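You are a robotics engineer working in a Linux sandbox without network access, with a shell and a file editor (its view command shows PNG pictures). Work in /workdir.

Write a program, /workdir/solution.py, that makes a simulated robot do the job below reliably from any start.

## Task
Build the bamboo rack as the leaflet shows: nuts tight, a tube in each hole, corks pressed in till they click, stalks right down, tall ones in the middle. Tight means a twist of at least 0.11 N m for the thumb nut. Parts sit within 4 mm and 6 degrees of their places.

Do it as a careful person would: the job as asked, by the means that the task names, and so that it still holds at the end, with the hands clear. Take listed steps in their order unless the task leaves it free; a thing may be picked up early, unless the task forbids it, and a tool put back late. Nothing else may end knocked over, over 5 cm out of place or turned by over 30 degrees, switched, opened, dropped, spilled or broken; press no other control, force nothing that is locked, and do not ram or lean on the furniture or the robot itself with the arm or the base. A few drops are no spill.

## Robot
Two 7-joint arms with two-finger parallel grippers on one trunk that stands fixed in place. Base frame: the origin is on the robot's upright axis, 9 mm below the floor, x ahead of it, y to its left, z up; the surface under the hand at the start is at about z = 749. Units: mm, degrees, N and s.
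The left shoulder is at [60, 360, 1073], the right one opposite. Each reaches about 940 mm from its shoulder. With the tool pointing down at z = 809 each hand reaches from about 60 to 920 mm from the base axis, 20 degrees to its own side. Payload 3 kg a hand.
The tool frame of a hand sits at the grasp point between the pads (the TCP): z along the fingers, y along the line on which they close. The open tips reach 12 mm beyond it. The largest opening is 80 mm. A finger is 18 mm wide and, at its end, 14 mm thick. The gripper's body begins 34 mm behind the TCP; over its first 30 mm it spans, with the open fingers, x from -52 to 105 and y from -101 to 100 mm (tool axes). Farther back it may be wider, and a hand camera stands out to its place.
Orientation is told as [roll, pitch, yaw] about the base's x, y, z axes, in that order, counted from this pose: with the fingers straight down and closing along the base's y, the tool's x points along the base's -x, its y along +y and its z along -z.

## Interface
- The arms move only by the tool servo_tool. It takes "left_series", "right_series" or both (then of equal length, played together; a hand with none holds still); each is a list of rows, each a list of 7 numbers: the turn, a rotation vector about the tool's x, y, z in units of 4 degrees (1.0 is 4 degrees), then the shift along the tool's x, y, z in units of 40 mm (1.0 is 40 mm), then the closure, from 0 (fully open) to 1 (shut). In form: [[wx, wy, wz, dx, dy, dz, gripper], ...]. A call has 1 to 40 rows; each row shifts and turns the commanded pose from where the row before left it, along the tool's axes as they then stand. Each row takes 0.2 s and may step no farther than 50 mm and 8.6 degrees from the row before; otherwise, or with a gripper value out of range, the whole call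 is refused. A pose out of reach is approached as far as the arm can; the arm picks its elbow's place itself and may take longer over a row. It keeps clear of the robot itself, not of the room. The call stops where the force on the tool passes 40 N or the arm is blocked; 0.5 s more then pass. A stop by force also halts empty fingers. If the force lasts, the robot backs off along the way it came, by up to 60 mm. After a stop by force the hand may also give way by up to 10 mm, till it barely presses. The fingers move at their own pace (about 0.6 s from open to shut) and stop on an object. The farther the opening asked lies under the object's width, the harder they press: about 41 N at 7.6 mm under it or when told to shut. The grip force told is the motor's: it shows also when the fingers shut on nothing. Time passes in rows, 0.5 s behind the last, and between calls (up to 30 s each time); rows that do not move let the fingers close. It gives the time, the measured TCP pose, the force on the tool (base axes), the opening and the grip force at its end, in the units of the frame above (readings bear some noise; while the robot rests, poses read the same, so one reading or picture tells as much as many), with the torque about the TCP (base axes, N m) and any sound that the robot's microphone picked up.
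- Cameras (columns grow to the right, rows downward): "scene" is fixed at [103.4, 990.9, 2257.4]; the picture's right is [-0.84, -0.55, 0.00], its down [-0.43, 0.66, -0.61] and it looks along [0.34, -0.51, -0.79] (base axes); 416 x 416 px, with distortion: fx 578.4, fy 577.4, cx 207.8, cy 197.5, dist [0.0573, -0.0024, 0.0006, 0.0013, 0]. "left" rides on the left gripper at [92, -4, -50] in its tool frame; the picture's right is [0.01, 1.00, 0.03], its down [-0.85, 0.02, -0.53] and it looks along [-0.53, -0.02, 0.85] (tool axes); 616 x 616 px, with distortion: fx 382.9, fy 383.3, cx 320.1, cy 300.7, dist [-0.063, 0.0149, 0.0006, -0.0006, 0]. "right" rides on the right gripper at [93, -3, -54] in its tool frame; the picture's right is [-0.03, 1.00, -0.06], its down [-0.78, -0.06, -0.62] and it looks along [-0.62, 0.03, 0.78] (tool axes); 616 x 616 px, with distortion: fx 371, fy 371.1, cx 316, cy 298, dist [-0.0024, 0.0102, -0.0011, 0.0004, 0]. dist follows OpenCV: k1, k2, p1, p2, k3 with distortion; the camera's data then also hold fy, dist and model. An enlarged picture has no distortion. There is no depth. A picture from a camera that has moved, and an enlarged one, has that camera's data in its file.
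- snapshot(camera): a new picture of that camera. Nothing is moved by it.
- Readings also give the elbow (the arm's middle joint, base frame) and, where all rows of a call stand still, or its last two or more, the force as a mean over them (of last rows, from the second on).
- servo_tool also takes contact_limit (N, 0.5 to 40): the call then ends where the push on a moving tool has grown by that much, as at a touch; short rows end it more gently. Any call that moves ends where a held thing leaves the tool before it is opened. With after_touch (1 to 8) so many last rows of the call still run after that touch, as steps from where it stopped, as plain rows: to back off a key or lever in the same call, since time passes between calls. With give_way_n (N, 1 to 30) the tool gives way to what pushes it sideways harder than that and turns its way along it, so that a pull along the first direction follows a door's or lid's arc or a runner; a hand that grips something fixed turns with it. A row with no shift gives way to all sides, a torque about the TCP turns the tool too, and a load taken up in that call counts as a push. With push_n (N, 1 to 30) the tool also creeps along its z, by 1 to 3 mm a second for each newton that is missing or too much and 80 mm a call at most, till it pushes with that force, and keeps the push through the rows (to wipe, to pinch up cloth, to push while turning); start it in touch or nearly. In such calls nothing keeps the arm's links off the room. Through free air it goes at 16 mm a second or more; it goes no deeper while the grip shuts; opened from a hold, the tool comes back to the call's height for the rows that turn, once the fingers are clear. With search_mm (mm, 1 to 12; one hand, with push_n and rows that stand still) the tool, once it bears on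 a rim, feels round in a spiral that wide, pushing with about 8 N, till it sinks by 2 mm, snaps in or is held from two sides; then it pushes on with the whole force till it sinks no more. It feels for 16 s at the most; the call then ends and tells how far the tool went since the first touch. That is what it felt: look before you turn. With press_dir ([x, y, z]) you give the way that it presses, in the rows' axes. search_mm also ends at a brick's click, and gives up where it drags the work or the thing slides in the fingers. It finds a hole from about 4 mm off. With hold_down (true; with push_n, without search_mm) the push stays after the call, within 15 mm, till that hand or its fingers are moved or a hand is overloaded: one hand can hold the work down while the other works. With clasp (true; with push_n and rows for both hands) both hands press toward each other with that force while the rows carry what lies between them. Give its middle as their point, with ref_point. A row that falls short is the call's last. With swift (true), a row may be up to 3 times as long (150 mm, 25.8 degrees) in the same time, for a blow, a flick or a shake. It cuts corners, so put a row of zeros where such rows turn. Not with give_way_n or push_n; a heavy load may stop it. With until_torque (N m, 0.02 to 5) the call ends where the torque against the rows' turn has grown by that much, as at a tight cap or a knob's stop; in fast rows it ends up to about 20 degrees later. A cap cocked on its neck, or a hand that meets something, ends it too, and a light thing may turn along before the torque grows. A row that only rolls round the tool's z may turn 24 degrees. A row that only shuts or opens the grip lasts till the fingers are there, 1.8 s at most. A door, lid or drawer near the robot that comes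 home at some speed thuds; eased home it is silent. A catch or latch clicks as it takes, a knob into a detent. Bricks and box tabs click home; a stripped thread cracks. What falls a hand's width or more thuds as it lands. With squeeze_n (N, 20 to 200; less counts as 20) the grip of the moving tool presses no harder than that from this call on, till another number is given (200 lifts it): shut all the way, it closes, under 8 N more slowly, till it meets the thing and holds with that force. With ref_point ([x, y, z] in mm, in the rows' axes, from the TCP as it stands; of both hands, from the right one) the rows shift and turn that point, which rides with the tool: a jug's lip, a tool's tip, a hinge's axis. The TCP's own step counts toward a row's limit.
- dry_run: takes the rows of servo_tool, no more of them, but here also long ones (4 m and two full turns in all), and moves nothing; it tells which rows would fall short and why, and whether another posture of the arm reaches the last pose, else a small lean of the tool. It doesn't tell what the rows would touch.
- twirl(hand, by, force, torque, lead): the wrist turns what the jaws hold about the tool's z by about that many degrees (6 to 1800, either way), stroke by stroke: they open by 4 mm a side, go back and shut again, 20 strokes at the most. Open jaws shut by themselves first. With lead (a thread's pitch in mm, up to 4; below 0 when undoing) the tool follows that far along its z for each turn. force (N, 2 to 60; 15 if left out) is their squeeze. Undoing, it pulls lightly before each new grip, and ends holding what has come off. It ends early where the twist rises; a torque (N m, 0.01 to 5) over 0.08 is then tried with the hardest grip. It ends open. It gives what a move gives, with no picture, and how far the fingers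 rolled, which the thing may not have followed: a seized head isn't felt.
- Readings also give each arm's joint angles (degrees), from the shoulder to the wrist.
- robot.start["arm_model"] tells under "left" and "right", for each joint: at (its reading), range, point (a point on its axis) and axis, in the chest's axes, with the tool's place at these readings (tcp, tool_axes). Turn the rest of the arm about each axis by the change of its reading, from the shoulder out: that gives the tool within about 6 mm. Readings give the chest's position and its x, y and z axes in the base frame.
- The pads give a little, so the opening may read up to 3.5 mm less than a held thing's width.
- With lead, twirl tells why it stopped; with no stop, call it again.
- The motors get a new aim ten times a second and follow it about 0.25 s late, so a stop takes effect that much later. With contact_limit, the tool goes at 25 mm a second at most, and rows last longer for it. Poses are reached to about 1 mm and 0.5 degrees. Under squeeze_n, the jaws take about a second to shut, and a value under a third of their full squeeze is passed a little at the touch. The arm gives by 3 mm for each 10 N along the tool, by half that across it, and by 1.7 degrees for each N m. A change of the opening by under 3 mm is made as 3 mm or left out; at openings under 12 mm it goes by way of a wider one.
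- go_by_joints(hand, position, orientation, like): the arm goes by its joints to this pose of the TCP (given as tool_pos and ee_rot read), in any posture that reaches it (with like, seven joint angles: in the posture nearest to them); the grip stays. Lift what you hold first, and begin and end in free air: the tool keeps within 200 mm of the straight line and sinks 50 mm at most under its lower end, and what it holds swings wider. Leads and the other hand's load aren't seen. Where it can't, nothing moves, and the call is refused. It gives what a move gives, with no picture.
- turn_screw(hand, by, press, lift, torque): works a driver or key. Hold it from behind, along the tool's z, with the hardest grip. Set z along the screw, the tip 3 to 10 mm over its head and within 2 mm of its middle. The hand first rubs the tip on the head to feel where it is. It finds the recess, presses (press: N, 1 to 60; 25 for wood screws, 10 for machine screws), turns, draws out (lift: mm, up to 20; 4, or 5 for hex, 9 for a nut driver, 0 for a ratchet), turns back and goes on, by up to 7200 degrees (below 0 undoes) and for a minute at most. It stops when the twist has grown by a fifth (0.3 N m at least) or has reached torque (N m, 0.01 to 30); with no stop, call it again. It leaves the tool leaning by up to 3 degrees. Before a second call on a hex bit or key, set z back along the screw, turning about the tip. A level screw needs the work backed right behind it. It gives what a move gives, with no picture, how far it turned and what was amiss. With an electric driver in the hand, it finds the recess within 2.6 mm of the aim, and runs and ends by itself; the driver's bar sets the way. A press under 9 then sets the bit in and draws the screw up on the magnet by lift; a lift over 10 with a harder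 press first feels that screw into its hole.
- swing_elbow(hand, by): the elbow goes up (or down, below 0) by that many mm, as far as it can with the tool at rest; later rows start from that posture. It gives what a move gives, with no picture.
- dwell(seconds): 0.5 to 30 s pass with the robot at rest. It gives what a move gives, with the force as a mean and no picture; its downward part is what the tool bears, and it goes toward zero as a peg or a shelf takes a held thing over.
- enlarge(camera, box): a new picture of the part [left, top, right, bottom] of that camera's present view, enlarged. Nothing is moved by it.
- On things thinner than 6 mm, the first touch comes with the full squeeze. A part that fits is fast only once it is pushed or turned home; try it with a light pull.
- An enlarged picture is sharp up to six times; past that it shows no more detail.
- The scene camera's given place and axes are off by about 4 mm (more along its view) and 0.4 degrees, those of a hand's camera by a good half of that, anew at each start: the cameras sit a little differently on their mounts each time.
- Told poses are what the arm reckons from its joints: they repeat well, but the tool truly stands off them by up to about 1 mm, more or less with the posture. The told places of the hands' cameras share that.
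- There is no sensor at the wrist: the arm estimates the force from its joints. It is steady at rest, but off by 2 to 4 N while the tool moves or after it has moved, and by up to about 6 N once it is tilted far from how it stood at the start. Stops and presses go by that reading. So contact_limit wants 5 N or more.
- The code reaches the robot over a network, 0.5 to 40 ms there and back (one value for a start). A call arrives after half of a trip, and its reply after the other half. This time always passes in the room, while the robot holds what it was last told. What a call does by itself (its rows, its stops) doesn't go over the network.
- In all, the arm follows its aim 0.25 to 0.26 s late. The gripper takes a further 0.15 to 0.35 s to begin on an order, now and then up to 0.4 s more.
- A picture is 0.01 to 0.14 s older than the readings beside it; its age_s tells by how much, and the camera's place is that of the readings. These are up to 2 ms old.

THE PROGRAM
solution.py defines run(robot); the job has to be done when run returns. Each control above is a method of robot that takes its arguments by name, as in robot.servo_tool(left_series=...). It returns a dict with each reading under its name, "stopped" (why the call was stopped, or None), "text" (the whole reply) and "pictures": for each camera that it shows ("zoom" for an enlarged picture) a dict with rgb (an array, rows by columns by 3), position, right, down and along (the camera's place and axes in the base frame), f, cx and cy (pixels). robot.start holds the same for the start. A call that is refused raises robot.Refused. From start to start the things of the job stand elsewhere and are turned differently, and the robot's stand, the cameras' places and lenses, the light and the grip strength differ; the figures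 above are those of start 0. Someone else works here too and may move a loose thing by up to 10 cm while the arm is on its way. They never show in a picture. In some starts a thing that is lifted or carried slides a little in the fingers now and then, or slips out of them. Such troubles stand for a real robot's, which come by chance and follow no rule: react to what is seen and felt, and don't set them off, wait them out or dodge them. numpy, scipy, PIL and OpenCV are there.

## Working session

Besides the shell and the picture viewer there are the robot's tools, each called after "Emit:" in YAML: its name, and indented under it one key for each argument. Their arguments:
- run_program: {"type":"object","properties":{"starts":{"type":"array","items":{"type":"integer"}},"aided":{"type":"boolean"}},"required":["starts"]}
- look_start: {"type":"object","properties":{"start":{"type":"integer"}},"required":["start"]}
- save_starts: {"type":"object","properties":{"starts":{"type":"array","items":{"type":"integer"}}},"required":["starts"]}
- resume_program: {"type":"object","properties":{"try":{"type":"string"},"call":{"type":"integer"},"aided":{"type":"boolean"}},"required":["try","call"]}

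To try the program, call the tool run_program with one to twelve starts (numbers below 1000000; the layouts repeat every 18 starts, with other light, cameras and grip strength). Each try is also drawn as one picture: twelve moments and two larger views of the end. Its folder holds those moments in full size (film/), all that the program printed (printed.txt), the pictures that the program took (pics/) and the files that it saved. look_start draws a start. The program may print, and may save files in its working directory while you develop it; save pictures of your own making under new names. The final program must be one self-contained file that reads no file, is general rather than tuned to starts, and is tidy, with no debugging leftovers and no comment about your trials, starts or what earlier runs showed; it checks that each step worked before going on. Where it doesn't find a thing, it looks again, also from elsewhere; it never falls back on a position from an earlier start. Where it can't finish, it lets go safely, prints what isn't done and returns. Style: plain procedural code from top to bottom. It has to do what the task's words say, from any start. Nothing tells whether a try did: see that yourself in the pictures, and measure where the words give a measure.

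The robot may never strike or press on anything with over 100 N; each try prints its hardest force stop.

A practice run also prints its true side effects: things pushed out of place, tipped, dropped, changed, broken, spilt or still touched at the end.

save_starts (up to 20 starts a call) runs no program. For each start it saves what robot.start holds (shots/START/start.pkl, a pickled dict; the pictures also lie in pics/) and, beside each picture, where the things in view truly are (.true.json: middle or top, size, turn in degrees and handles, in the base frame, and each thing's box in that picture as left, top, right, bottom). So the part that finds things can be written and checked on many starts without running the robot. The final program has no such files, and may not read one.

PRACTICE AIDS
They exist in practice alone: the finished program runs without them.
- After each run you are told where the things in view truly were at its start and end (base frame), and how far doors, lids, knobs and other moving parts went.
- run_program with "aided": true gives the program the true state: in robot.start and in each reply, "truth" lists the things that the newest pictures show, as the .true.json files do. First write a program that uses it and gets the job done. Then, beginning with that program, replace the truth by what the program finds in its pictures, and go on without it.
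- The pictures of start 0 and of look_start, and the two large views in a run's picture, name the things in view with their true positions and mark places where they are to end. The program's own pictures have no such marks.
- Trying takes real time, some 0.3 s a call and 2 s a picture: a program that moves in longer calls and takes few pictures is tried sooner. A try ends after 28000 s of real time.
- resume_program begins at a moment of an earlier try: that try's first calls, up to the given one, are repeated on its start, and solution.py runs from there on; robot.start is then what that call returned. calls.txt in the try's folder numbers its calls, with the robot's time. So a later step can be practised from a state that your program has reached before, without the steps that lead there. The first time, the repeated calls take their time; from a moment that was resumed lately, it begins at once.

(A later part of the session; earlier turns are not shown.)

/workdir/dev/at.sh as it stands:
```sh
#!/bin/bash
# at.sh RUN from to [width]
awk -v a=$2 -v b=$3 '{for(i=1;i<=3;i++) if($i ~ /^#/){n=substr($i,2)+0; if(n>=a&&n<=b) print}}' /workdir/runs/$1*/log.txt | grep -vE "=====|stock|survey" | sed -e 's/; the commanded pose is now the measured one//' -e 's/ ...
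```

```bash
cd /workdir; python3 dev/sm.py 032
```

```text
== 032_start72 [survey 29] s0.91 [slid 0.9 [-2.23 #56] 
#56 sleeve L l0 h43 s0.85 m0.86/0.87/0.87 i58.0#73 i0.3#75 p0.89/0.2 
#79 sleeve L l0 h43 s0.90 m0.87/0.91/0.90 i0.5 p0.90/0.5 
#100 rail L l0 h7 s0.94 m0.73/0.71/0.74 i6.0#120 i1.1#122 p0.82/0.4 
#126 nut R l0 h14 s0.81 m0.54/0.68/0.68 i0.3 p0.67/5.8 p0.62/5.7 tw1010 T0.86 p0.74/2.6 tw666 T0.84 p0.65/1.3 tw275! T0.84 p0.56/0.1 q0.09 q0.17 q0.18 T0.84 
#189 nut R l45 h17 s0.82 m0.48/0.85/0.77 i-0.1 p0.69/5.4 p0.48/5.0 tw1010 T0.90(-3,-3,-0.5) p0.71/1.7 tw608! T0.73 p0.61/0.7 q0.04 q-0.02 q0.01 T0.80 p0.60/0.6 q-0.01 q-0.03 q-0.02 T0.84 p0.65/0.7 q-0.01 q-0.04 q-0.01 T0.84 p0.59/0.6 tw247! T0.73 p0.63/-0.1 q0.14 q0.24 q0.28 T0.81 
#303 tube L l0 h89 ~ s0.80 m0.69/0.80/0.86 i0.5 p0.77/-1.1 
#326 tube L l0 h89 s0.80 m0.71/0.75/0.82 i-1.2 p0.72/-0.9 
#343 tube L l0 h89 s0.69 <thud #353> [): the held thing left the tool; the commanded pose is now the measure #353] [SETBACK the tube slipped out #353] <crash #354> [rack 0.8 <[654.6 #393] p0.06/-2.1 p0.15/0.7 [stock 9] 
#393 tube L l-15 h89 s0.66 [: the held thing left the tool; the commanded pose is now the measured #400] [SETBACK the tube slipped out #400] [rack 0.8 <[654.7 #440] p0.06/-2.3 p0.15/0.6 [stock 9] 
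#440 tube L l-15 h89 s0.62 m0.71/0.70/0.78 i0.7 p0.72/-0.9 [SETBACK no tube can be taken #459] [rack 0.79 <[654.7 #499] p0.15/0.5 [stock 8] [SETBACK no tube can be taken #499] [rack 0.78 <[654.7 #539] p0.15/-0.2 [stock 8] [SETBACK no tube can be taken #539] ~ ~ [rack 0.79 <[654.7 #583] p0.15/0.6 [stock 8] [SETBACK no tube can be taken #583] [rack 0.79 <[654.7 #623] p0.12/-0.5 [stock 8] [SETBACK no tube can be taken #623] [rack 0.78 <[654.6 #663] p0.13/0.7 [stock 8] [SETBACK no tube can be taken #663] ~ ~ [rack 0.79 <[654.6 #707] p0.14/0.1 [stock 8] [SETBACK no tube can be taken #707] [rack 0.79 <[654.6 #747] p0.14/-1.0 [stock 8] [SETBACK no tube can be taken #747] [rack 0.79 <[654.6 #787] p0.14/1.0 [stock 8] [SETBACK no tube can be taken #787] ~ ~ [rack 0.79 <[654.6 #831] p0.14/0.2 [stock 8] 
END real 2079 sim 1688

== 032_start75 [survey 29] s0.92 [slid 0.92 [1.53 #56] 
#56 sleeve L l-15 h40 s0.81 m0.78/0.90/0.90 i0.2 p0.86/0.5 
#75 sleeve L l15 h40 s0.75 m0.84/0.92/0.92 i0.8 p0.85/0.4 
#99 rail L l0 h7 s0.94 ~ ~ m0.86/0.66/0.74 i0.5 p0.87/0.5 
#127 nut R l0 h14 s0.72 m0.61/0.77/0.77 i1.2 p0.66/6.7 p0.68/6.5 tw1020 T0.80 p0.76/3.6 tw890 T0.81 p0.73/0.8 tw583! T0.74 p0.68/0.0 q0.12 q0.13 q0.24 T0.79 p0.65/0.3 q0.17 T0.76 
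#200 nut R l15 h16 s0.77 m0.41/0.85/0.86 i2.9#213 i-1.9#215 p0.73/6.8 p0.66/6.4 tw1030 T0.86(-0,-2,-1.0) p0.64/3.2 tw900 T0.84(-1,-2,-0.5) p0.66/1.0 tw545! T0.84(-1,-2,-0.3) p0.62/0.3 q0.10 q0.15 q0.31 T0.81 p0.61/-0.1 q0.11 q0.17 T0.62(17,-1,-9.5) 
#276 tube L l0 h84 s0.82 m0.63/0.79/0.82 i-0.2 p0.72/-1.0 
#297 tube L l0 h84 s0.85 m0.64/0.75/0.79 i-0.2 p0.79/-1.0 
#318 tube L l0 h84 s0.71 m0.60/0.70/0.74 i0.1 p0.79/-1.0 
#339 tube L l0 h84 s0.58 m0.66/0.64/0.68 i0.8 p0.76/-0.8 
#360 cork R l0 h21 ~ s0.90 m0.53/0.68/0.70 i0.1 <snap #386> p0.86/1.5 p0.79/1.0 p0.81/1.6 [SETBACK a cork would not click #409] p0.78/1.0 p0.80/1.0 
#427 cork R l-15 h23 s0.08(1,-3) [SETBACK the cork is not where it was #430] ~ [rack 0.83 <[637.3 #472] p0.31/0.1 p0.34/-0.6 p0.23/-0.4 [stock 7] 
#472 cork R l0 h21 s0.92 m0.49/0.59/0.63 i0.6 <snap #494> p0.84/0.7 
#499 cork R l-15 h23 s0.90 m0.57/0.58/0.56 i4.9#512 i3.5#537 i1.8#562 p0.23/6.8 ~ [rack 0.83 <[637.2 #619] p0.34/5.5 p0.22/-1.5 [stock 6] 
#619 cork R l15 h23 s0.89 [SETBACK the arm fell short #628] m0.48/0.51/0.45 m0.61/0.51/0.38 m0.57/0.53/0.37 i17.9#655 <snap #657> i14.7#680 i12.8#705 i12.5#730 [SETBACK the cork would not go in #731] m0.50/0.52/0.37 i18.7#742 i18.9#767 i19.0#792 i18.7#817 [SETBACK the cork would not go in #818] m0.54/0.51/0.36 i17.9#829 i18.0#854 i18.1#879 [FORCE 40 #881] i17.6#904 [SETBACK the cork would not go in #905] 
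#910 cork R l15 h23 s0.92(3,-2) m0.55/0.49/0.30 i16.6#928 i10.1#953 i10.3#978 i10.4#1003 [SETBACK the cork would not go in #1004] m0.47/0.50/0.27(slid [0.68, 0.46, -0.27, -0.61, 2.86, -0.16]) m0.63/0.60/0.35 i18.2#1021 i18.2#1046 i18.1#1071 i18.1#1096 [SETBACK the cork would not go in #1097] m0.52/0.57/0.40 m0.51/0.55/0.34 i18.3#1116 i18.1#1141 i18.2#1166 i18.1#1191 [SETBACK the cork would not go in #1192] m0.50/0.52/0.58 m0.59/0.54/0.67 i6.7#1203 i7.2#1228 i7.3#1253 i7.5#1278 [SETBACK the cork would not go in #1279] [rack 0.82 <[639.6 #1324] p0.83/0.7 [stock 5] p0.78/0.3 p0.80/0.2 
#1344 cork R l0 h21 s0.92 m0.57/0.61/0.60 i-0.6#1361 <snap #1365> p0.83/0.6 
#1370 short stalk L l75 h116 s0.75 m0.72/0.51/0.68 i1.6 p0.59/-1.7 
#1394 tall stalk R l60 h148 s0.65 m0.64/0.48/0.74 i0.4 p0.65/-1.0 
#1416 short stalk R l75 h116 s0.67 m0.76/0.55/0.78 i1.0 p0.63/-1.2 [SETBACK no tall stalk can be taken #1436] [rack 0.82 <[639.7 #1476] [stock 1] [SETBACK no tall stalk can be taken #1476] ~ [rack 0.83 <[639.7 #1518] [stock 1] [SETBACK no tall stalk can be taken #1518] [rack 0.83 <[639.8 #1558] [stock 1] [SETBACK no tall stalk can be taken #1558] ~ [rack 0.83 <[639.8 #1600] [stock 1] [SETBACK no tall stalk can be taken #1600] ~ [rack 0.82 <[639.8 #1642] [stock 1] [SETBACK no tall stalk can be taken #1642] [rack 0.83 <[639.8 #1682] [stock 1] [SETBACK no tall stalk can be taken #1682] ~ [rack 0.82 <[639.7 #1724] [stock 1] [SETBACK no tall stalk can be taken #1724] ~ [rack 0.83 <[639.7 #1766] [stock 1] [SETBACK no tall stalk can be taken #1766] [rack 0.83 <[639.8 #1806] [stock 1] 
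END real 5538 sim 3283

== 032_start78 [survey 29] s0.91 [slid 0.88 [-1.17 #56] 
#56 sleeve L l0 h43 s0.90 m0.86/0.90/0.90 i59.0#73 i0.4#75 p0.85/0.3 
#79 sleeve R l0 h43 s0.85 m0.85/0.89/0.89 i0.5 p0.81/0.5 
#100 rail L l0 h7 s0.95 m0.71/0.77/0.81 i0.3 p0.89/0.6 
#126 nut R l0 h14 s0.71 m0.51/0.79/0.79 i-0.0 p0.65/5.5 p0.58/5.4 tw1000 T0.81 p0.68/2.5 tw900 T0.82 p0.67/0.1 tw101! T0.83 p0.70/0.1 q0.08 q0.14 q0.24 T0.82 p0.61/-0.1 q0.33 T0.79 
#199 nut R l0 h14 s0.76 m0.69/0.83/0.77 i0.5 p0.68/5.4 p0.65/5.4 tw1030 T0.88 p0.57/1.7 tw900 T0.87(-0,-3,-0.2) p0.59/0.2 tw64! T0.87 p0.64/0.2 q0.03 q0.19 q0.22 T0.88 
#258 tube L l0 h89 ~ s0.77 ~ m0.61/0.81/0.82 i0.4 p0.68/-0.7 
#283 tube L l0 h89 s0.74 m0.56/0.77/0.81 i-0.0 p0.66/-1.0 
#302 tube L l-15 h89 s0.82 m0.50/0.67/0.70 i0.2 p0.66/-0.5 
#319 tube L l30 h89 s0.86 m0.73/0.70/0.76 i-0.5 p0.81/-0.9 
#340 cork R l0 h21 s0.87 m0.47/0.54/0.49 i-0.2 <snap #364> p0.80/0.4 
#369 cork R l0 h21 s0.88 m0.45/0.54/0.45 i4.5#382 i-0.1#389 <snap #395> p0.82/0.2 
#400 cork R l0 h21 s0.81 m0.56/0.64/0.52 i-0.7 <snap #418> p0.81/0.1 
#423 cork R l0 h21 s0.88 m0.51/0.70/0.55 i-0.2 <snap #441> p0.82/0.2 
#446 short stalk R l60 h124 s0.60 m0.65/0.55/0.64 i1.4 p0.61/-1.0 
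#466 tall stalk R l60 h158 s0.50 m0.63/0.62/0.70 i0.8 p0.49/-1.5 
#486 short stalk R l-75 h123 s0.65 ~ m0.78/0.54/0.75 i-0.5 p0.64/-1.6 
#510 tall stalk R l-90 h92 RELAY s0.73 [): the held thing left the tool; the commanded pose is now the measure #517] [SETBACK the tall stalk slipped out #517] ~ [rack 0.83 <[653.6 #559] p-0.00/55.4 [stock 1] 
#559 tall stalk R l-90 h92 RELAY s0.74 
#571 tall stalk R l90 h125 s0.80 ~ m0.65/0.63/0.75 i0.4 p0.54/-1.8 
END real 1779 sim 1297
```

```bash
cd /workdir; dev/at.sh 032_start72 343 356 260; echo; dev/at.sh 032_start72 393 402 260; ls runs/032_start72 | head -30; ls runs/032_start72/film
```

```text
#343 registered True 0.77 [0.5 0]
#343 in place [tube 25 12] 0.72 [-0.6 -1.07 -0.9 -0.07 0.06 -0]
#343 pic 34 check
#343 plan tube left lean 0 [0 0 89.3] pick <[846.6 302.2 845] z[0 -0.01 -1] x179> 41.6 8.7 put <[666.7 14.5 850.5] z[0 0 -1] x149> 41.6 7.65 True
#344  l 10 [] -> [846.7 301.4 898.4] e[0.1 -1.2 -1.6] F[0.9 -0.3 0.3] w41.5 
#345  l 4 [] -> [846.5 302.9 900.4] e[-0.1 0.3 0.4] F[0.8 0 -0.4] w41.5 
#346 sighted tube 0.69 [0.7 0.32 -0.13 -0 0 0]
#346 pic 35 pick
#347  l 2 [] -> [847.4 302.8 880.1] e[0.1 0 0.2] F[2 -0.2 -1.1] w41.5 
#348  l 10 [[CL 8]] -> [846.8 302.8 845] e[-0.5 0.3 0.1] F[2.4 0.9 -0.2] w41.5 
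#349  l 2 [[squeeze_n 200]] -> [846.8 302.7 845] e[-0.5 0.2 0.1] F[2.4 0.9 0] w27.2 
#350  l 5 [] -> [846.4 302.8 893.8] e[-0.4 0.1 0.8] F[1.6 0.6 0.8] w25.8 
#351  r 15 [] -> [379.7 -520.8 1149.8] e[-0.3 -0.8 -0.2] F[-0.6 -0.1 -0.4] w80.0 
#352  r 4 [] -> [380.3 -520.1 1150.1] e[0.3 -0.1 0.1] F[-0.2 0.5 -0.5] w80.0 
#353  l 12 [] -> [665.4 14.3 944.1] e[-1.3 -0.2 0.3] F[3.1 -0.7 2.7] w0.0 heard: thud | st 12: the held thing left the tool
#353 SETBACK the tube slipped out
#354  l 19 [] -> [379.4 519.8 1150.4] e[-0.6 -0.2 0.4] F[3 0.6 1.8] w0.0 heard: crash
#355  l 4 [] -> [379.9 519.7 1150.7] e[-0.1 -0.3 0.7] F[1.9 0.4 1.6] w0.0 
#356  r 20 [] -> [615 66.4 1043.3] e[-2.1 0.3 1.3] F[0 0 -0.9] w80.0 

#393 rack 0.8 <[654.6 38.4 748.7] z[0 0 1] x116>
#393 in place [tube -25 12] 0.06 [0.28 -1.51 -2.15 0.4 0.22 0]
#393 pic 36 check
#393 in place [tube -75 12] 0.15 [-1.33 -0.71 0.73 0.03 -0.62 0]
#393 pic 37 check
#393 plan tube left lean -15 [-0.83 0 89.2] pick <[861.4 408.7 845.1] z[0.26 0 -0.97] x-179> 41.6 8.85 put <[665.3 15.8 850.2] z[0.22 -0.13 -0.97] x149> 41.6 9.03 True
#394  l 13 [] -> [847.8 409.3 899] e[0.6 0.5 0.8] F[0.4 1.8 0.8] w80.0 
#395  l 4 [] -> [847.8 408.4 898.5] e[0.6 -0.4 0.3] F[0.8 1.1 0.5] w42.0 
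#396 sighted tube 0.66 [1.43 -0.24 -0.11 0 0 0]
#396 pic 39 pick
#397  l 2 [] -> [853.5 408 878.3] e[-0.3 -0.5 -0.5] F[2.5 -0.7 -0.5] w42.0 
#398  l 10 [[CL 8]] -> [861.9 408.3 844.8] e[-0.9 -0.2 -0.2] F[2.6 1.7 -0.9] w42.0 
#399  l 2 [[squeeze_n 200]] -> [861.9 408.2 844.9] e[-0.9 -0.3 -0.1] F[2.8 1.7 -0.8] w27.5 
#400  l 5 [] -> [861.4 407.8 893.2] e[-0.5 -0.4 0.3] F[1.8 0.1 0.7] w0.0 st 5: the held thing left the tool
#400 SETBACK the tube slipped out
#401  l 17 [] -> [380.2 520.1 1149.9] e[0.2 0.1 -0.1] F[1.7 1.6 1.7] w0.0 
#402  l 4 [] -> [380.7 520.1 1150.3] e[0.7 0.1 0.3] F[2.8 0.5 0.7] w0.0 
calls.txt
d001.pkl
d001_survey.jpg
d002.pkl
d002_pick.jpg
d003.pkl
d003_pick.jpg
d004.pkl
d004_align.jpg
d005.pkl
d005_check.jpg
d006.pkl
d006_pick.jpg
d007.pkl
d007_align.jpg
d008.pkl
d008_check.jpg
d009.pkl
d009_pick.jpg
d010.pkl
d010_align.jpg
d011.pkl
d011_check.jpg
d012.pkl
d012_pick.jpg
d013.pkl
d013_align.jpg
d014.pkl
d014_check.jpg
d015.pkl
00_0s.png
01_37s.png
02_60s.png
03_132s.png
04_172s.png
05_242s.png
06_414s.png
07_708s.png
08_906s.png
09_1246s.png
10_1459s.png
11_1687s.png
```

```bash
cd /workdir/dev; cat src/60_plan.py
```

```text
# ---------------------------------------------------------------- planning

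def rack():
    return [now.base] + [thing(kind, now.base.pose @ pose) for (kind, _, _), pose in now.mounted.items()]


def on_base(x, z):
    return pose_of(now.scale * np.array([x, 0, z]))


def host_of(step):
    return next((other for other in now.mounted if other[0] == HOST.get(step[0]) and other[1] in (0, step[1])), None)


def entry_of(step):
    """The pose of a part whose foot is just meeting the rack."""
    host = host_of(step)
    offset = now.mounted[host] @ inverse(on_base(*host[1:])) if host else np.eye(4)
    return now.base.pose @ offset @ on_base(step[1], ENTRY[step[0]])


def mouths(step):
    """The points at which a part first meets the rack."""
    return to_world(entry_of(step), [[now.scale * x, 0, 0] for x in (RODS if step[0] == "rail" else (0,))])


def all_but(*bodies):
    return [body for body in (*now.scenery, *now.parts, *rack()) if all(body is not other for other in bodies)]


def obstacles(*without):
    return [with_leaves(body) for body in all_but(*without)] + now.rests


def load_of(hand):
    return now.held if now.held and now.held.hand == hand else None


def held_part():
    return thing(now.held.kind, tool(now.held.hand) @ now.held.pose)


def arm_bodies(hand, pose, angles):
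    _, _, _, elbow, wrist, _, _ = kinematics(hand, angles[None])[1][0]
    forearm = make_body("hand", pose_of(wrist, turn_onto(UP, unit(elbow - wrist))), [(True, 0, 0, 75, 75, -60, 440)])
    return [gripper(pose, opening(hand)), forearm]


@cache
def hand_skin():
    """Points on the shut hand, the gap that each needs, and the way in which it moves as the jaws open."""
    solids = gripper(np.eye(4), 0.01).solids
    parts = [(surface(solids[:2], 3.5), 1.0, 0.5), (surface(solids[2:6], 5), 2.0, 0.5), (surface(solids[6:], 12), 7.0, 0)]
    return (np.vstack([points for points, _, _ in parts]), np.concatenate([np.full(len(points), gap) for points, gap, _ in parts]),
            np.vstack([np.sign(points) * Y_AXIS * share for points, _, share in parts]))


def arm_skin(hand, pose, angles, width, load=None):
    """Points on a hand, its forearm and what it holds, and the gap that each needs."""
    points, gaps, opens = hand_skin()
    _, _, _, elbow, wrist, _, _ = kinematics(hand, angles[None])[1][0]
    held = to_world(load.pose, surface(with_leaves(thing(load.kind, load.pose)).solids, 8)) if load else np.zeros((0, 3))
    points = to_world(pose, np.vstack([points + width * opens, held]))
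    return np.vstack([points, np.linspace(wrist, elbow, 6)]), np.r_[gaps, np.zeros(len(held)), np.full(6, 80)]


def rooms_from(points, gaps, bodies, enough):
    """By how much the points clear each body, beyond the gaps that they need; at most what is enough."""
    rooms = np.array(np.broadcast_to(enough, len(bodies)), float)
    if bodies:
        middles = np.array([body.pose[:3, 3] + body.ball[0] * body.pose[:3, 2] for body in bodies])
        radii = np.array([body.ball[1] for body in bodies]) + np.maximum(rooms, 0)
        near = cdist(middles, points) < radii[:, None] + gaps
        for k in np.flatnonzero(near.any(1)):
            rooms[k] = min(rooms[k], (distance_to(bodies[k], points[near[k]]) - gaps[near[k]]).min())
    return rooms


def clearance(points, gaps, bodies, enough):
    return rooms_from(points, gaps, bodies, enough).min(initial=enough)


def grips(kind):
    """The ways to hold a thing: the tool's pose in the thing's frame, the width between the pads, and a cost."""
    def grip(pad_middle, lean, width, cost):
        axes = tool_axes(0, lean, 0)
        return Record(pose=pose_of(pad_middle - PAD_AHEAD * axes[:, 2], axes), lean=lean, width=width, cost=cost)

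    def extent(lean):
        return PAD_HALF * (abs(np.cos(np.radians(lean))) + abs(np.sin(np.radians(lean))))

    size, width = now.scale, 2 * thing(kind, np.eye(4)).solids[0][4]
    if kind == "base":
        return [grip([x * size, side * 26.2 * size, POCKET_FLOOR * size + 1.5 + extent(lean)], lean, 29.5 * size, abs(x) / 10 + abs(lean) / 4)
                for x, side, lean in product(HOLES, (-1, 1), (0, -10, 10))]
    if kind == "rail":
        return [grip([x, 0, 4.2], lean, width, abs(x) / 12 + abs(lean) / 10) for x, lean in product(span(50, 12.5), (0, -12, 12))]
    ways = []
    for lean in (*span(90, 15), -110, 110, -135, 135):
        if kind in ("nut", "cork"):
            heights = [extent(lean) + (2.5 if kind == "nut" else 9.5) if abs(lean) <= 90 else length_of(kind) - extent(lean) - 1.5]
        else:
            heights = size * np.array(GRIP_HEIGHTS[kind])
        shallow = extent(lean) - min(width / 2 - 1.2, 5)
        for (rank, height), out in product(enumerate(heights), (0, shallow / 2, shallow) if abs(lean) >= 45 else (0,)):
            way = grip([np.sign(lean) * out, 0, height], lean, width, rank + out / 5 + abs(lean) / (12 if kind in PROUD else 90) + 0.7 * (lean % 90 > 0))
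            points, gaps, _ = hand_skin()
            if distance_to(with_leaves(thing(kind, np.eye(4))), to_world(way.pose, points[gaps > 2])).min() > 2:
                ways.append(way)
    return ways


def same_poses(body):
    """The poses in which a body would look just as it does."""
    if body.kind in ("base", "rail"):
        return np.array([body.pose @ pose_of(0, turn(UP, spin)) for spin in ((0,) if body.kind == "base" else (0, 180))])
    pose = body.pose @ pose_of(0, turn(UP, heading(body.pose[2 if tilt(body.pose) > 5 else 0, :3])))
    ends = [pose, pose @ pose_of(UP * length_of("sleeve"), turn(Y_AXIS, 180))] if body.kind == "sleeve" else [pose]
    return np.array([end @ pose_of(0, turn(UP, spin)) for end in ends for spin in range(0, 360, 10)])


def crowding(hand, pose, angles, width, bodies):
    """The cost of working with open jaws at a pose, coming along the tool and leaving upward; and how far to open."""
    mats = [body for body in bodies if body.kind == "mat"]
    bodies = [body for body in bodies if body.kind != "mat"]
    weights = np.array([0.02 if body.kind == "base" else 0.1 for body in bodies])
    best = np.inf, 0
    for play, cost in ((14, 0), (9, 0.7), (5, 2.5)):
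        points, gaps = arm_skin(hand, pose, angles, width + play)
        heights = points[:, 2] - gaps + 0.8 - now.table
        low = points[heights < MAT * now.scale] * [1, 1, 0] + UP * (now.table + 3)
        beside = min([distance_to(mat, low).min(initial=6) for mat in mats], default=6)
        if cost < best[0] and heights.min() > 0 and beside > 0.3 and width + play < 80:
            rooms = np.full(len(bodies), 8.0)
            for back, up in SWEEP:
                if rooms.min() > 0:
                    rooms = rooms_from(points - back * pose[:3, 2] + up * UP, gaps, bodies, rooms)
            if rooms.min() > 0:
                best = min(best, (cost + weights @ (8 - rooms) ** 2 + 0.15 * (6 - beside) ** 2, width + play))
    return best


def stances(hand, body, ways):
    """For each way to hold a body: the tool's poses all round it, with the arm's posture and its cost.

    A thing that lies may also be taken askew, as it swings into line when the jaws close.
    After setbacks the costs are shuffled a little, so that other ways get their turn.
    """
    found = []
    for swing in (0, -20, 20, -40, 40) if getattr(body, "may_swing", False) else (0,):
        poses = same_poses(body)[None] @ np.array([way.pose for way in ways])[:, None]
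        poses[..., :3, :3] = turn(UP, swing) @ poses[..., :3, :3]
        angles, costs = (values.reshape(*poses.shape[:2], -1) for values in postures(hand, poses))
        costs = (costs[..., 0] + abs(angles[..., 6]) / 120 + abs(angles[..., 4]) / 150 + 6 * abs(poses[..., 2, 1])
                 + 3 * np.maximum(0, SIDE[hand] * poses[..., 1, 2])
                 + np.linalg.norm(body.pose[:3, 3] - shoulder(hand)) / 100 + abs(swing) / 5 + getattr(body, "cost", 0))
        costs += now.chance.random((len(ways), 1)) * min(1.5 * now.setbacks, 8)
        slant = np.radians(abs(swing))
        found += [Record(hand=hand, body=body, way=way, poses=poses[k], angles=angles[k], costs=costs[k], best=None,
                         width=way.width / np.cos(slant) + 25 * np.tan(slant))
                  for k, way in enumerate(ways) if np.isfinite(costs[k]).any()]
    return found


def gateway(body, pose):
    """From where the tool comes to its pose at a body: from above at a place that is to be filled, else from behind."""
    return shifted(pose, UP * body.hover) if hasattr(body, "hover") else backed(pose, APPROACH)


def easiest(stance, around):
    """The easiest of a stance's poses among the bodies around it."""
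    if stance.best is None:
        stance.best = Record(cost=np.inf)
        for k in np.argsort(stance.costs):
            if stance.costs[k] < stance.best.cost - 0.5:
                cost, width = crowding(stance.hand, stance.poses[k], stance.angles[k], stance.width, around)
                better = stance.costs[k] + cost < stance.best.cost
                if better and np.isfinite(postures(stance.hand, gateway(stance.body, stance.poses[k]))[1][0]):
                    stance.best = Record(cost=stance.costs[k] + cost, pose=stance.poses[k], width=width, body=stance.body)
    return stance.best


def plan_transfer(parts, targets, ways, gone=(), dearest=60, onward=None):
    """The easiest way to take one of the parts to one of the targets in one grip, or None.

    onward gives the further cost of getting on from a target.
    """
    options, best = [], None
    for hand in HANDS:
        picks = [stance for part in parts for stance in stances(hand, part, ways)]
        if len(targets) > 6:
            picks = [pick for pick in picks if easiest(pick, obstacles(pick.body, *gone)).cost < dearest]
        usable = [way for way in ways if any(pick.way is way for pick in picks)]
        puts = [stance for target in targets if usable for stance in stances(hand, target, usable)]
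        options += [(pick.way.cost + pick.costs.min() + put.costs.min(), pick, put)
                    for pick, put in product(picks, puts) if pick.way is put.way]
    for least, pick, put in sorted(options, key=lambda option: option[0]):
        limit, around = dearest - getattr(put.body, "onward", 0), [pick.body, *gone]
        if least > limit - 0.5:
            continue
        cost = pick.way.cost + easiest(pick, obstacles(*around)).cost
        if cost + put.costs.min() < limit and cost + easiest(put, obstacles(*around)).cost < limit:
            if onward and not hasattr(put.body, "onward"):
                put.body.onward = onward(put.body)
            cost += put.best.cost + getattr(put.body, "onward", 0)
            if cost < dearest:
                dearest, best = cost, Record(hand=pick.hand, grip=pick.way, pick=pick.best, put=put.best, cost=cost)
    return best


def floor_room(points, *without):
    """How far places lie from everything that stands on the table, from the mats' rims and from the table's edge."""
    places = points.reshape(-1, 3) * [1, 1, 0]
    room = to_local(now.table_edge, places)[:, 0] + 10
    for body in obstacles(*without):
        if body.kind == "mat":
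            rim = (abs(to_local(body.pose, places)[:, :2]) - body.solids[0][3:5]).max(1)
            room = np.minimum(room, 5 * abs(rim) - 60)
        else:
            room = np.minimum(room, distance_to(body, places + UP * (now.table + 15)))
    return room.reshape(points.shape[:-1])


def free_spots(part):
    """The part, upright and lying as far as it can rest like that, at free places that suit one arm or both."""
    places = grid(np.arange(440, 800, 20), now.middle + span(400, 20), [0])
    left, right = (np.maximum(0, abs(np.hypot(*(places - shoulder(hand)).T[:2]) - 600) - 60) / 30 for hand in HANDS)
    skin, spots = surface(with_leaves(part).solids, 40) - UP * length_of(part.kind) / 2, []
    for lean in (87,) if part.kind in STEM else (0,) if part.kind == "rail" else (0, 90):
        for yaw in range(0, 360, 30) if lean or part.kind == "rail" else (0,):
            axes = turn(UP, yaw) @ turn(Y_AXIS, lean)
            room = floor_room(places[:, None] + skin @ axes.T, part).min(1)
            costs = np.where(room > 15, np.maximum(0, 60 - room) / 10 + lean / 15, np.inf)
            for k in {(costs + strain).argmin() for strain in (left + right, left + right / 10, right + left / 10)}:
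                foot = places[k] - axes[:, 2] * [1, 1, 0] * length_of(part.kind) / 2
                spot = pose_of(foot + UP * (support_at(places[k]) + (lean > 0) * part.solids[0][3]), axes)
                spots.append(Record(**vars(thing(part.kind, spot)), cost=costs[k] + (left[k] + right[k]) / 3, hover=25))
    return [spot for spot in spots if np.isfinite(spot.cost)]


def rack_strain(pose):
    """How badly the base would stand for the arms; infinite if neither can turn a nut on one of its rods."""
    rods = to_world(pose, [[x * now.scale, 0, 0] for x in RODS])
    left, right = (np.linalg.norm((rods - shoulder(hand))[:, :2], axis=1) for hand in HANDS)
    farthest = np.minimum(left, right).max()
    strain = np.clip((right.max() - 745) / 12, 0, 4) + np.clip((left.max() - 780) / 20, 0, 4) + max(0, farthest - 745) / 12
    brink = max(0, 100 - to_local(now.table_edge, rods)[:, 0].min()) / 30
    return strain + brink if farthest < 775 else np.inf


def plan_base():
    """The way to slide the base to where the arms reach all of it, or None if it is best left where it is."""
    start, skin, options = now.base.pose, surface(now.base.solids[:1], 12), []
    for x, y, yaw in grid(np.arange(-240, 20, 15), span(150, 15), span(90, 10)):
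        step = np.array([x, y, 0, 0, 0, np.radians(yaw)])
        options.append((rack_strain(advanced(start, step)) + 1.5 + hypot(x, y) / 80 + abs(yaw) / 50, step))
    around, targets = [body for body in obstacles(now.base) if all(body.kind != kind for kind, _, _ in now.mounted)], []
    for cost, step in sorted(options, key=lambda option: option[0]):
        if cost >= rack_strain(start) or len(targets) == 6:
            break
        swept = np.vstack([to_world(advanced(start, share * step), skin) for share in np.linspace(0, 1, 9)[1:]])
        gaps = np.repeat(np.linspace(2, 14, 8), len(skin))
        if to_local(now.table_edge, swept)[:, 0].min() > 0 and clearance(swept, gaps, around, 0) >= 0:
            swept = [body for x in RODS for body in in_twirl((advanced(start, step) @ on_base(x, 0))[:3, 3])]
            targets.append(Record(**vars(thing("base", advanced(start, step))), cost=cost + 3 * len(swept)))
    return plan_transfer([now.base], targets, grips("base"))


def plan_mounting(parts, seats, gone=()):
    """The easiest way to take one of the parts straight to one of the seats, or None."""
    best = None
    for kind in dict.fromkeys(seat.kind for seat in seats):
        ways = [way for way in grips(kind) if abs(way.lean) <= 90]
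        of_kind = ([body for body in bodies if body.kind == kind] for bodies in (parts, seats))
        best = plan_transfer(*of_kind, ways, gone, best.cost if best else 60) or best
    return best


def plan_relay(parts, seats, gone=()):
    """The way to set one of the parts down where it can be taken better, or None."""
    def onward(spot):
        plan = plan_mounting([spot], seats, [part, *gone])
        if plan:
            return max(0, plan.cost - 26) / 2
        return 15 if tilt(spot.pose) > 5 and plan_transfer([spot], upright, ways, [part, *gone]) else np.inf

    for part in parts:
        spots, ways = free_spots(part), grips(part.kind)
        upright = [spot for spot in spots if tilt(spot.pose) < 5]
        if plan := plan_transfer([part], spots, ways, gone, 100, onward if seats else None):
            return plan
    return None


def plan_step(seats):
    """What to do next toward filling the seats: mount a part, set one down elsewhere first, or clear the way to one."""
    parts = [part for part in now.parts if any(part.kind == seat.kind for seat in seats)]
    swept = [body for seat in seats if seat.kind == "nut" for body in in_twirl(seat.pose[:3, 3]) if body.kind in STEM]
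    if swept and (plan := plan_relay(swept, [])):
        return plan
    for askew in (False, True):
        for part in parts:
            part.may_swing = askew and part.kind in GRIP_HEIGHTS and abs(tilt(part.pose) - 90) < 20
        chosen = [part for part in parts if part.may_swing == askew]
        plan = plan_mounting(chosen, seats) or plan_relay(chosen, seats)
        if plan:
            return plan
    for part, other in sorted(product(parts, now.parts), key=lambda pair: distance_to(pair[0], axis_points(pair[1])).min()):
        if other is not part and distance_to(part, axis_points(other)).min() < 130:
            plan = (plan_mounting([part], seats, [other]) or plan_relay([part], seats, [other])) and plan_relay([other], [])
            if plan:
                return plan
    raise Setback(f"no {seats[0].kind} can be taken")


def open_seats():
    """The parts of the leaflet's present step that are still to be mounted, each in its place, from left to right."""
    steps = [step for step in STEPS if step not in now.mounted]
    seats = [Record(**vars(thing(kind, now.base.pose @ on_base(x, z + PROUD.get(kind, 0)))), step=(kind, x, z))
             for kind, x, z in steps if z == steps[0][2]]
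    seats.sort(key=lambda seat: -seat.pose[1, 3])
    for rank, seat in enumerate(seats):
        seat.cost, seat.hover = 4 * rank, entry_of(seat.step)[2, 3] - seat.pose[2, 3] + HOVER
    return seats


def ladder(hand, pose, angles, heights):
    """Poses above a pose at each of the heights, drawn in where the arm needs that, and their postures."""
    inward = unit((shoulder(hand) - pose[:3, 3]) * [1, 1, 0])
    rises, slants = np.maximum(0, heights - pose[2, 3]), np.linspace(0, 0.4, 6)
    poses = np.array([shifted(pose, rise * UP + slant * max(0, rise - 60) * inward) for rise, slant in product(rises, slants)])
    angles, awkward = solve(hand, poses, angles)
    chosen = (np.minimum(awkward, 20).reshape(len(rises), -1) + 4 * slants).argmin(1) + len(slants) * np.arange(len(rises))
    return list(zip(poses[chosen], angles[chosen]))


def arc(hand, start, end):
    """Poses and postures, a row apart, as the joints turn from one pose and posture to another without the tool sagging."""
    shares = np.linspace(0, 1, 121)[:, None]
    angles = start[1] + shares * (end[1] - start[1])
    poses = kinematics(hand, angles)[0]
    misfits = difference(poses[0], start[0]) * (1 - shares) + difference(poses[-1], end[0]) * shares
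    poses[:, 2, 3] = np.maximum(poses[:, 2, 3], np.linspace(poses[0, 2, 3], poses[-1, 2, 3], len(poses)))
    steps = np.diff(poses, axis=0)
    effort = np.maximum(np.linalg.norm(steps[:, :3, 3], axis=1), 212 * np.linalg.norm(steps[:, :3, :3], axis=(1, 2)))
    marks = np.linspace(0, effort.sum(), int(effort.sum() / 36) + 1, endpoint=False)
    knots = np.r_[np.searchsorted(np.r_[0, effort.cumsum()], marks), len(steps)]
    angles = solve(hand, poses[knots], angles[knots])[0]
    return list(zip(map(advanced, kinematics(hand, angles)[0], misfits[knots]), angles))


def route(hand, goal, width):
    """Poses and postures on the lowest way to a goal that keeps well clear of everything: up and across, then down."""
    start, load = tool(hand), load_of(hand)
    (posture,), (awkward,) = postures(hand, goal)
    if np.isinf(awkward):
        raise Setback("a place is out of reach")
    around = obstacles() + [make_body("table", pose_of(UP * now.table), [(False, 0, 0, 2000, 2000, -100, 0)])]
    lowest = min(start[2, 3], goal[2, 3])
    heights = np.arange(lowest, max(lowest + 1, now.table + 480), 25)
    up, down = ladder(hand, start, joints(hand), heights), ladder(hand, goal, posture, heights)
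    tried = []
    for level in range(len(heights)):
        across = arc(hand, up[level], down[level])
        margins = [min(22, 14 * k, 14 * (len(across) - 1 - k)) for k in range(len(across))]
        lack = max([margin - clearance(*arm_skin(hand, pose, angles, width, load), around, margin)
                    for (pose, angles), margin in zip(across, margins) if margin], default=0)
        tried.append((lack, level, across))
        if lack <= 0:
            break
    lack, level, across = min(tried)
    note("route", lack, level, len(across)) if lack > 0 else None
    climb, descent = ([rung for rung in rungs[1:level + 1] if rung[0][2, 3] > end[2, 3]] for rungs, end in ((up, start), (down, goal)))
    return climb + across[1:], descent[-2::-1] + [(goal, posture)]


def plan_put(targets):
    """The easiest way to bring the held part to one of the targets as it lies in the fingers, or None."""
    grip = Record(pose=inverse(now.held.pose), width=now.held.width + 2)
    puts = [easiest(stance, obstacles()) for target in targets if target.kind == now.held.kind
            for stance in stances(now.held.hand, target, [grip])]
    return min([put for put in puts if put.cost < np.inf], key=lambda put: put.cost, default=None)


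def in_twirl(rod):
    """The things that a hand would sweep as it twirls a nut on the rod."""
    disc = make_body("hand", pose_of([*rod[:2], now.table]), [(True, 0, 0, 130, 130, 115, 400)])
    return [body for body in (*now.scenery, *now.parts) if body.kind in ("leaflet", *STEM)
            and distance_to(disc, to_world(body.pose, surface(with_leaves(body).solids, 15))).min() < 0]


def view_pose(hand, point, azimuth, elevation, distance):
    """The tool's pose from which its camera looks at a point."""
    direction = turn(UP, azimuth) @ turn(Y_AXIS, elevation)[:, 0]
    axes = tool_axes(0, elevation - 60, azimuth)
    return pose_of(point - distance * direction - axes @ now.camera[hand][:3, 3], axes)


def drawn_in(hand, pose):
    """The nearest pose toward the shoulder that the arm reaches with ease."""
    inward = unit((shoulder(hand) - pose[:3, 3]) * [1, 1, 0])
    poses = [shifted(pose, way * inward) for way in range(0, 400, 10)]
    return poses[np.argmin(np.maximum(postures(hand, poses)[1], 1) + np.arange(len(poses)) / 20)]
```

```bash
cd /workdir; for f in runs/*/log.txt; do n=$(grep -c "left the tool" $f); if [ $n -gt 0 ]; then echo "== $f"; grep -n -B4 "left the tool" $f | grep -v TRUTH | cut -c1-170; fi; done | head -80
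```

```text
== runs/022_start24/log.txt
53- 130   123 #59 pic 3 pick
54-       124 #60 . servo l 2 [] -> [587.4 226.6 817.3] e[0.4 0.9 -0.4] F[0.8 -0.2 2.1] w27.7 
55-       127 #61 . servo l 10 [[contact_limit 8]] -> [587 226 782.6] e[-0 0.3 -0.1] F[-0.3 0.3 1.6] w27.7 
56-       128 #62 . servo l 2 [[squeeze_n 200]] -> [587 226 782.6] e[-0 0.2 -0.1] F[-0.3 0.2 1.6] w14.1 
57:       130 #63 . servo l 5 [] -> [587.2 226.5 830.9] e[0.2 0.5 0.3] F[1.3 0.2 -0.2] w0.0 stopped in row 5 (left hand): the held thing left the tool; the commanded pose
== runs/022_start29/log.txt
520-       759 #418 . servo r 2 [] -> [868.5 -452.5 793.7] e[-0.1 0 1] F[1 0.9 -0.5] w25.0 
521-       762 #419 . servo r 10 [[contact_limit 8]] -> [879.9 -448 759.9] e[0.3 -0.3 0.1] F[-0.6 2 0.6] w25.0 
522-       763 #420 . servo r 2 [[squeeze_n 20]] -> [879.9 -447.7 759.9] e[0.2 0.1 0.1] F[-0.2 1.8 -0.3] w11.0 
523-       765 #421 . servo r 5 [] -> [879.7 -447.7 807.8] e[-0.2 0 -0.1] F[0.4 2.1 -3.6] w11.0 
524:       767 #422 . servo r 40 [] -> [879.3 -446.7 984.3] e[201.3 -459.1 -73.5] F[0.7 0.2 -1.5] w0.0 heard: thud | stopped in row 8 (right hand): the held thing left th
== runs/024_start38/log.txt
220- 714   548 #205 pic 19 pick
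221-       549 #206 . servo r 2 [] -> [595.3 -284.9 798.7] e[0.7 -0.3 0.4] F[-1.4 -1.5 1.4] w34.6 
222-       551 #207 . servo r 10 [[contact_limit 8]] -> [594.9 -284.6 762.7] e[0.3 0 -0.6] F[-0.9 -1.5 2.7] w34.6 
223-       552 #208 . servo r 2 [[squeeze_n 200]] -> [594.9 -284.6 762.6] e[0.3 0 -0.7] F[-0.9 -1.7 2.6] w18.8 
224:       554 #209 . servo r 5 [] -> [594.9 -284.6 809.5] e[0 0 -1.1] F[0.3 -0.5 0.8] w0.0 stopped in row 5 (right hand): the held thing left the tool; the commanded pos
== runs/024_start52/log.txt
215- 674   512 #196 rack 0.9 <[544.5 78.2 740.2] z[0 0 1] x-103>
216- 674   512 #196 stock [[short stalk <[781 -244.4 749.7] z[0 0 1] x0> 0.73] [tall stalk <[784.9 -162.7 748.1] z[0 0 1] x0> 0.69] [short stalk <[741.6 -150.7 753.4] z[0
217- 674   512 #196 pic 19 stock
218- 674   512 #196 ===== [[nut 112.5 77.5]]
219:       515 #197 . servo r 11 [] -> [592.4 -86.3 932.9] e[73.4 -53.9 76.8] F[-0.9 0.2 0.5] w0.0 heard: thud | stopped in row 8 (right hand): the held thing left the to
--
261-       586 #241 . servo r 2 [] -> [615.4 -107.9 797] e[-0.6 0.6 -0.5] F[-0.7 -0.3 0.7] w34.3 
262-       588 #242 . servo r 10 [[contact_limit 8]] -> [615.1 -108.2 762.4] e[-0.9 0.3 -0.1] F[-0.5 0 0.5] w34.3 
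263-       590 #243 . servo r 2 [[squeeze_n 200]] -> [615.1 -108.2 762.2] e[-0.6 0.2 -0.2] F[-0.6 0 0.3] w18.3 
264-       591 #244 . servo r 5 [] -> [614.9 -108.1 810.5] e[-0.2 0.1 0.3] F[1.2 0.1 -0.9] w18.3 
265:       592 #245 . servo r 6 [] -> [584.6 -79.9 861] e[65.8 -47.7 0.5] F[-0.8 -0.8 0.3] w0.0 stopped in row 4 (right hand): the held thing left the tool; the commanded
== runs/029_start43/log.txt
484-1196   874 #314 pic 34 pick
485-       874 #315 . servo l 2 [] -> [750.7 521.8 867.6] e[0.5 0.4 0.6] F[1.2 0.6 0.3] w42.2 
486-       877 #316 . servo l 10 [[contact_limit 8]] -> [750.6 521.8 832.3] e[0.5 0.6 0.3] F[1.4 0.2 1.4] w42.2 
487-       878 #317 . servo l 2 [[squeeze_n 200]] -> [750.6 521.8 832.2] e[0.3 0.4 0.1] F[1.3 0.1 1.3] w27.4 
488:       880 #318 . servo l 5 [] -> [750.5 522.2 879.8] e[-0.1 0.4 -0.4] F[0.5 -0.2 -0.7] w0.0 stopped in row 5 (left hand): the held thing left the tool; the commanded
--
912-1841  1446 #648 pic 73 pick
913-      1447 #649 . servo r 2 [] -> [729.3 -239.2 805.7] e[0.6 -0 0.3] F[-1.4 1.5 -0.7] w26.6 
914-      1450 #650 . servo r 10 [[contact_limit 8]] -> [730 -237.9 770.8] e[0.3 -0.3 0.3] F[-0.5 1.1 0.7] w26.6 
915-      1452 #651 . servo r 2 [[squeeze_n 20]] -> [729.8 -237.6 770.7] e[0 0.1 0.1] F[-0.6 0.9 0.8] w10.7 
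916:      1454 #652 . servo r 5 [] -> [729.6 -237.8 818.7] e[-0.2 -0.2 0] F[-1 2.4 0.2] w0.0 stopped in row 5 (right hand): the held thing left the tool; the commanded po
== runs/030_start67/log.txt
890-1865  1326 #683 pic 69 pick
891-      1327 #684 . servo r 2 [] -> [832.8 -434 791] e[-0 -0.8 0.2] F[1.2 0.3 1.3] w25.3 
892-      1330 #685 . servo r 10 [[contact_limit 8]] -> [834.2 -432.8 757.1] e[0.4 -0.5 1.3] F[1.4 -1.2 1.6] w25.3 
893-      1331 #686 . servo r 2 [[squeeze_n 20]] -> [834.2 -432.8 757] e[0.3 -0.3 0.8] F[1.4 -1.1 1.6] w10.1 
894:      1333 #687 . servo r 5 [] -> [834 -433.2 806.1] e[-0.2 -0.4 1.1] F[1.2 -2 1.1] w0.0 stopped in row 5 (right hand): the held thing left the tool; the commanded po
== runs/032_start72/log.txt
429-       879 #349 . servo l 2 [[squeeze_n 200]] -> [846.8 302.7 845] e[-0.5 0.2 0.1] F[2.4 0.9 0] w27.2 
430-       880 #350 . servo l 5 [] -> [846.4 302.8 893.8] e[-0.4 0.1 0.8] F[1.6 0.6 0.8] w25.8 
431-       884 #351 . servo r 15 [] -> [379.7 -520.8 1149.8] e[-0.3 -0.8 -0.2] F[-0.6 -0.1 -0.4] w80.0 
432-       885 #352 . servo r 4 [] -> [380.3 -520.1 1150.1] e[0.3 -0.1 0.1] F[-0.2 0.5 -0.5] w80.0 
433:       888 #353 . servo l 12 [] -> [665.4 14.3 944.1] e[-1.3 -0.2 0.3] F[3.1 -0.7 2.7] w0.0 heard: thud | stopped in row 12 (left hand): the held thing left the tool;
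--
476-1398   960 #396 pic 39 pick
477-       962 #397 . servo l 2 [] -> [853.5 408 878.3] e[-0.3 -0.5 -0.5] F[2.5 -0.7 -0.5] w42.0 
478-       964 #398 . servo l 10 [[contact_limit 8]] -> [861.9 408.3 844.8] e[-0.9 -0.2 -0.2] F[2.6 1.7 -0.9] w42.0 
479-       965 #399 . servo l 2 [[squeeze_n 200]] -> [861.9 408.2 844.9] e[-0.9 -0.3 -0.1] F[2.8 1.7 -0.8] w27.5 
480:       966 #400 . servo l 5 [] -> [861.4 407.8 893.2] e[-0.5 -0.4 0.3] F[1.8 0.1 0.7] w0.0 stopped in row 5 (left hand): the held thing left the tool; the commanded p
== runs/032_start78/log.txt
674-1602  1130 #513 pic 60 pick
675-      1132 #514 . servo r 2 [] -> [814.8 -510.2 784.9] e[-0.2 -0.4 0.8] F[2.7 -0.7 -1.3] w25.8 
676-      1134 #515 . servo r 10 [[contact_limit 8]] -> [816 -503.4 749.6] e[-0.4 0.2 -0.1] F[1.9 -1.9 -0.6] w25.8 
677-      1136 #516 . servo r 2 [[squeeze_n 20]] -> [816.4 -504.2 749.7] e[-0 -0.6 0] F[1 -1.1 -2.4] w10.7 
678:      1137 #517 . servo r 5 [] -> [816.4 -504.4 798.1] e[0 -0.2 0.4] F[0.4 -1.4 -2.2] w0.0 stopped in row 5 (right hand): the held thing left the tool; the commanded 
```

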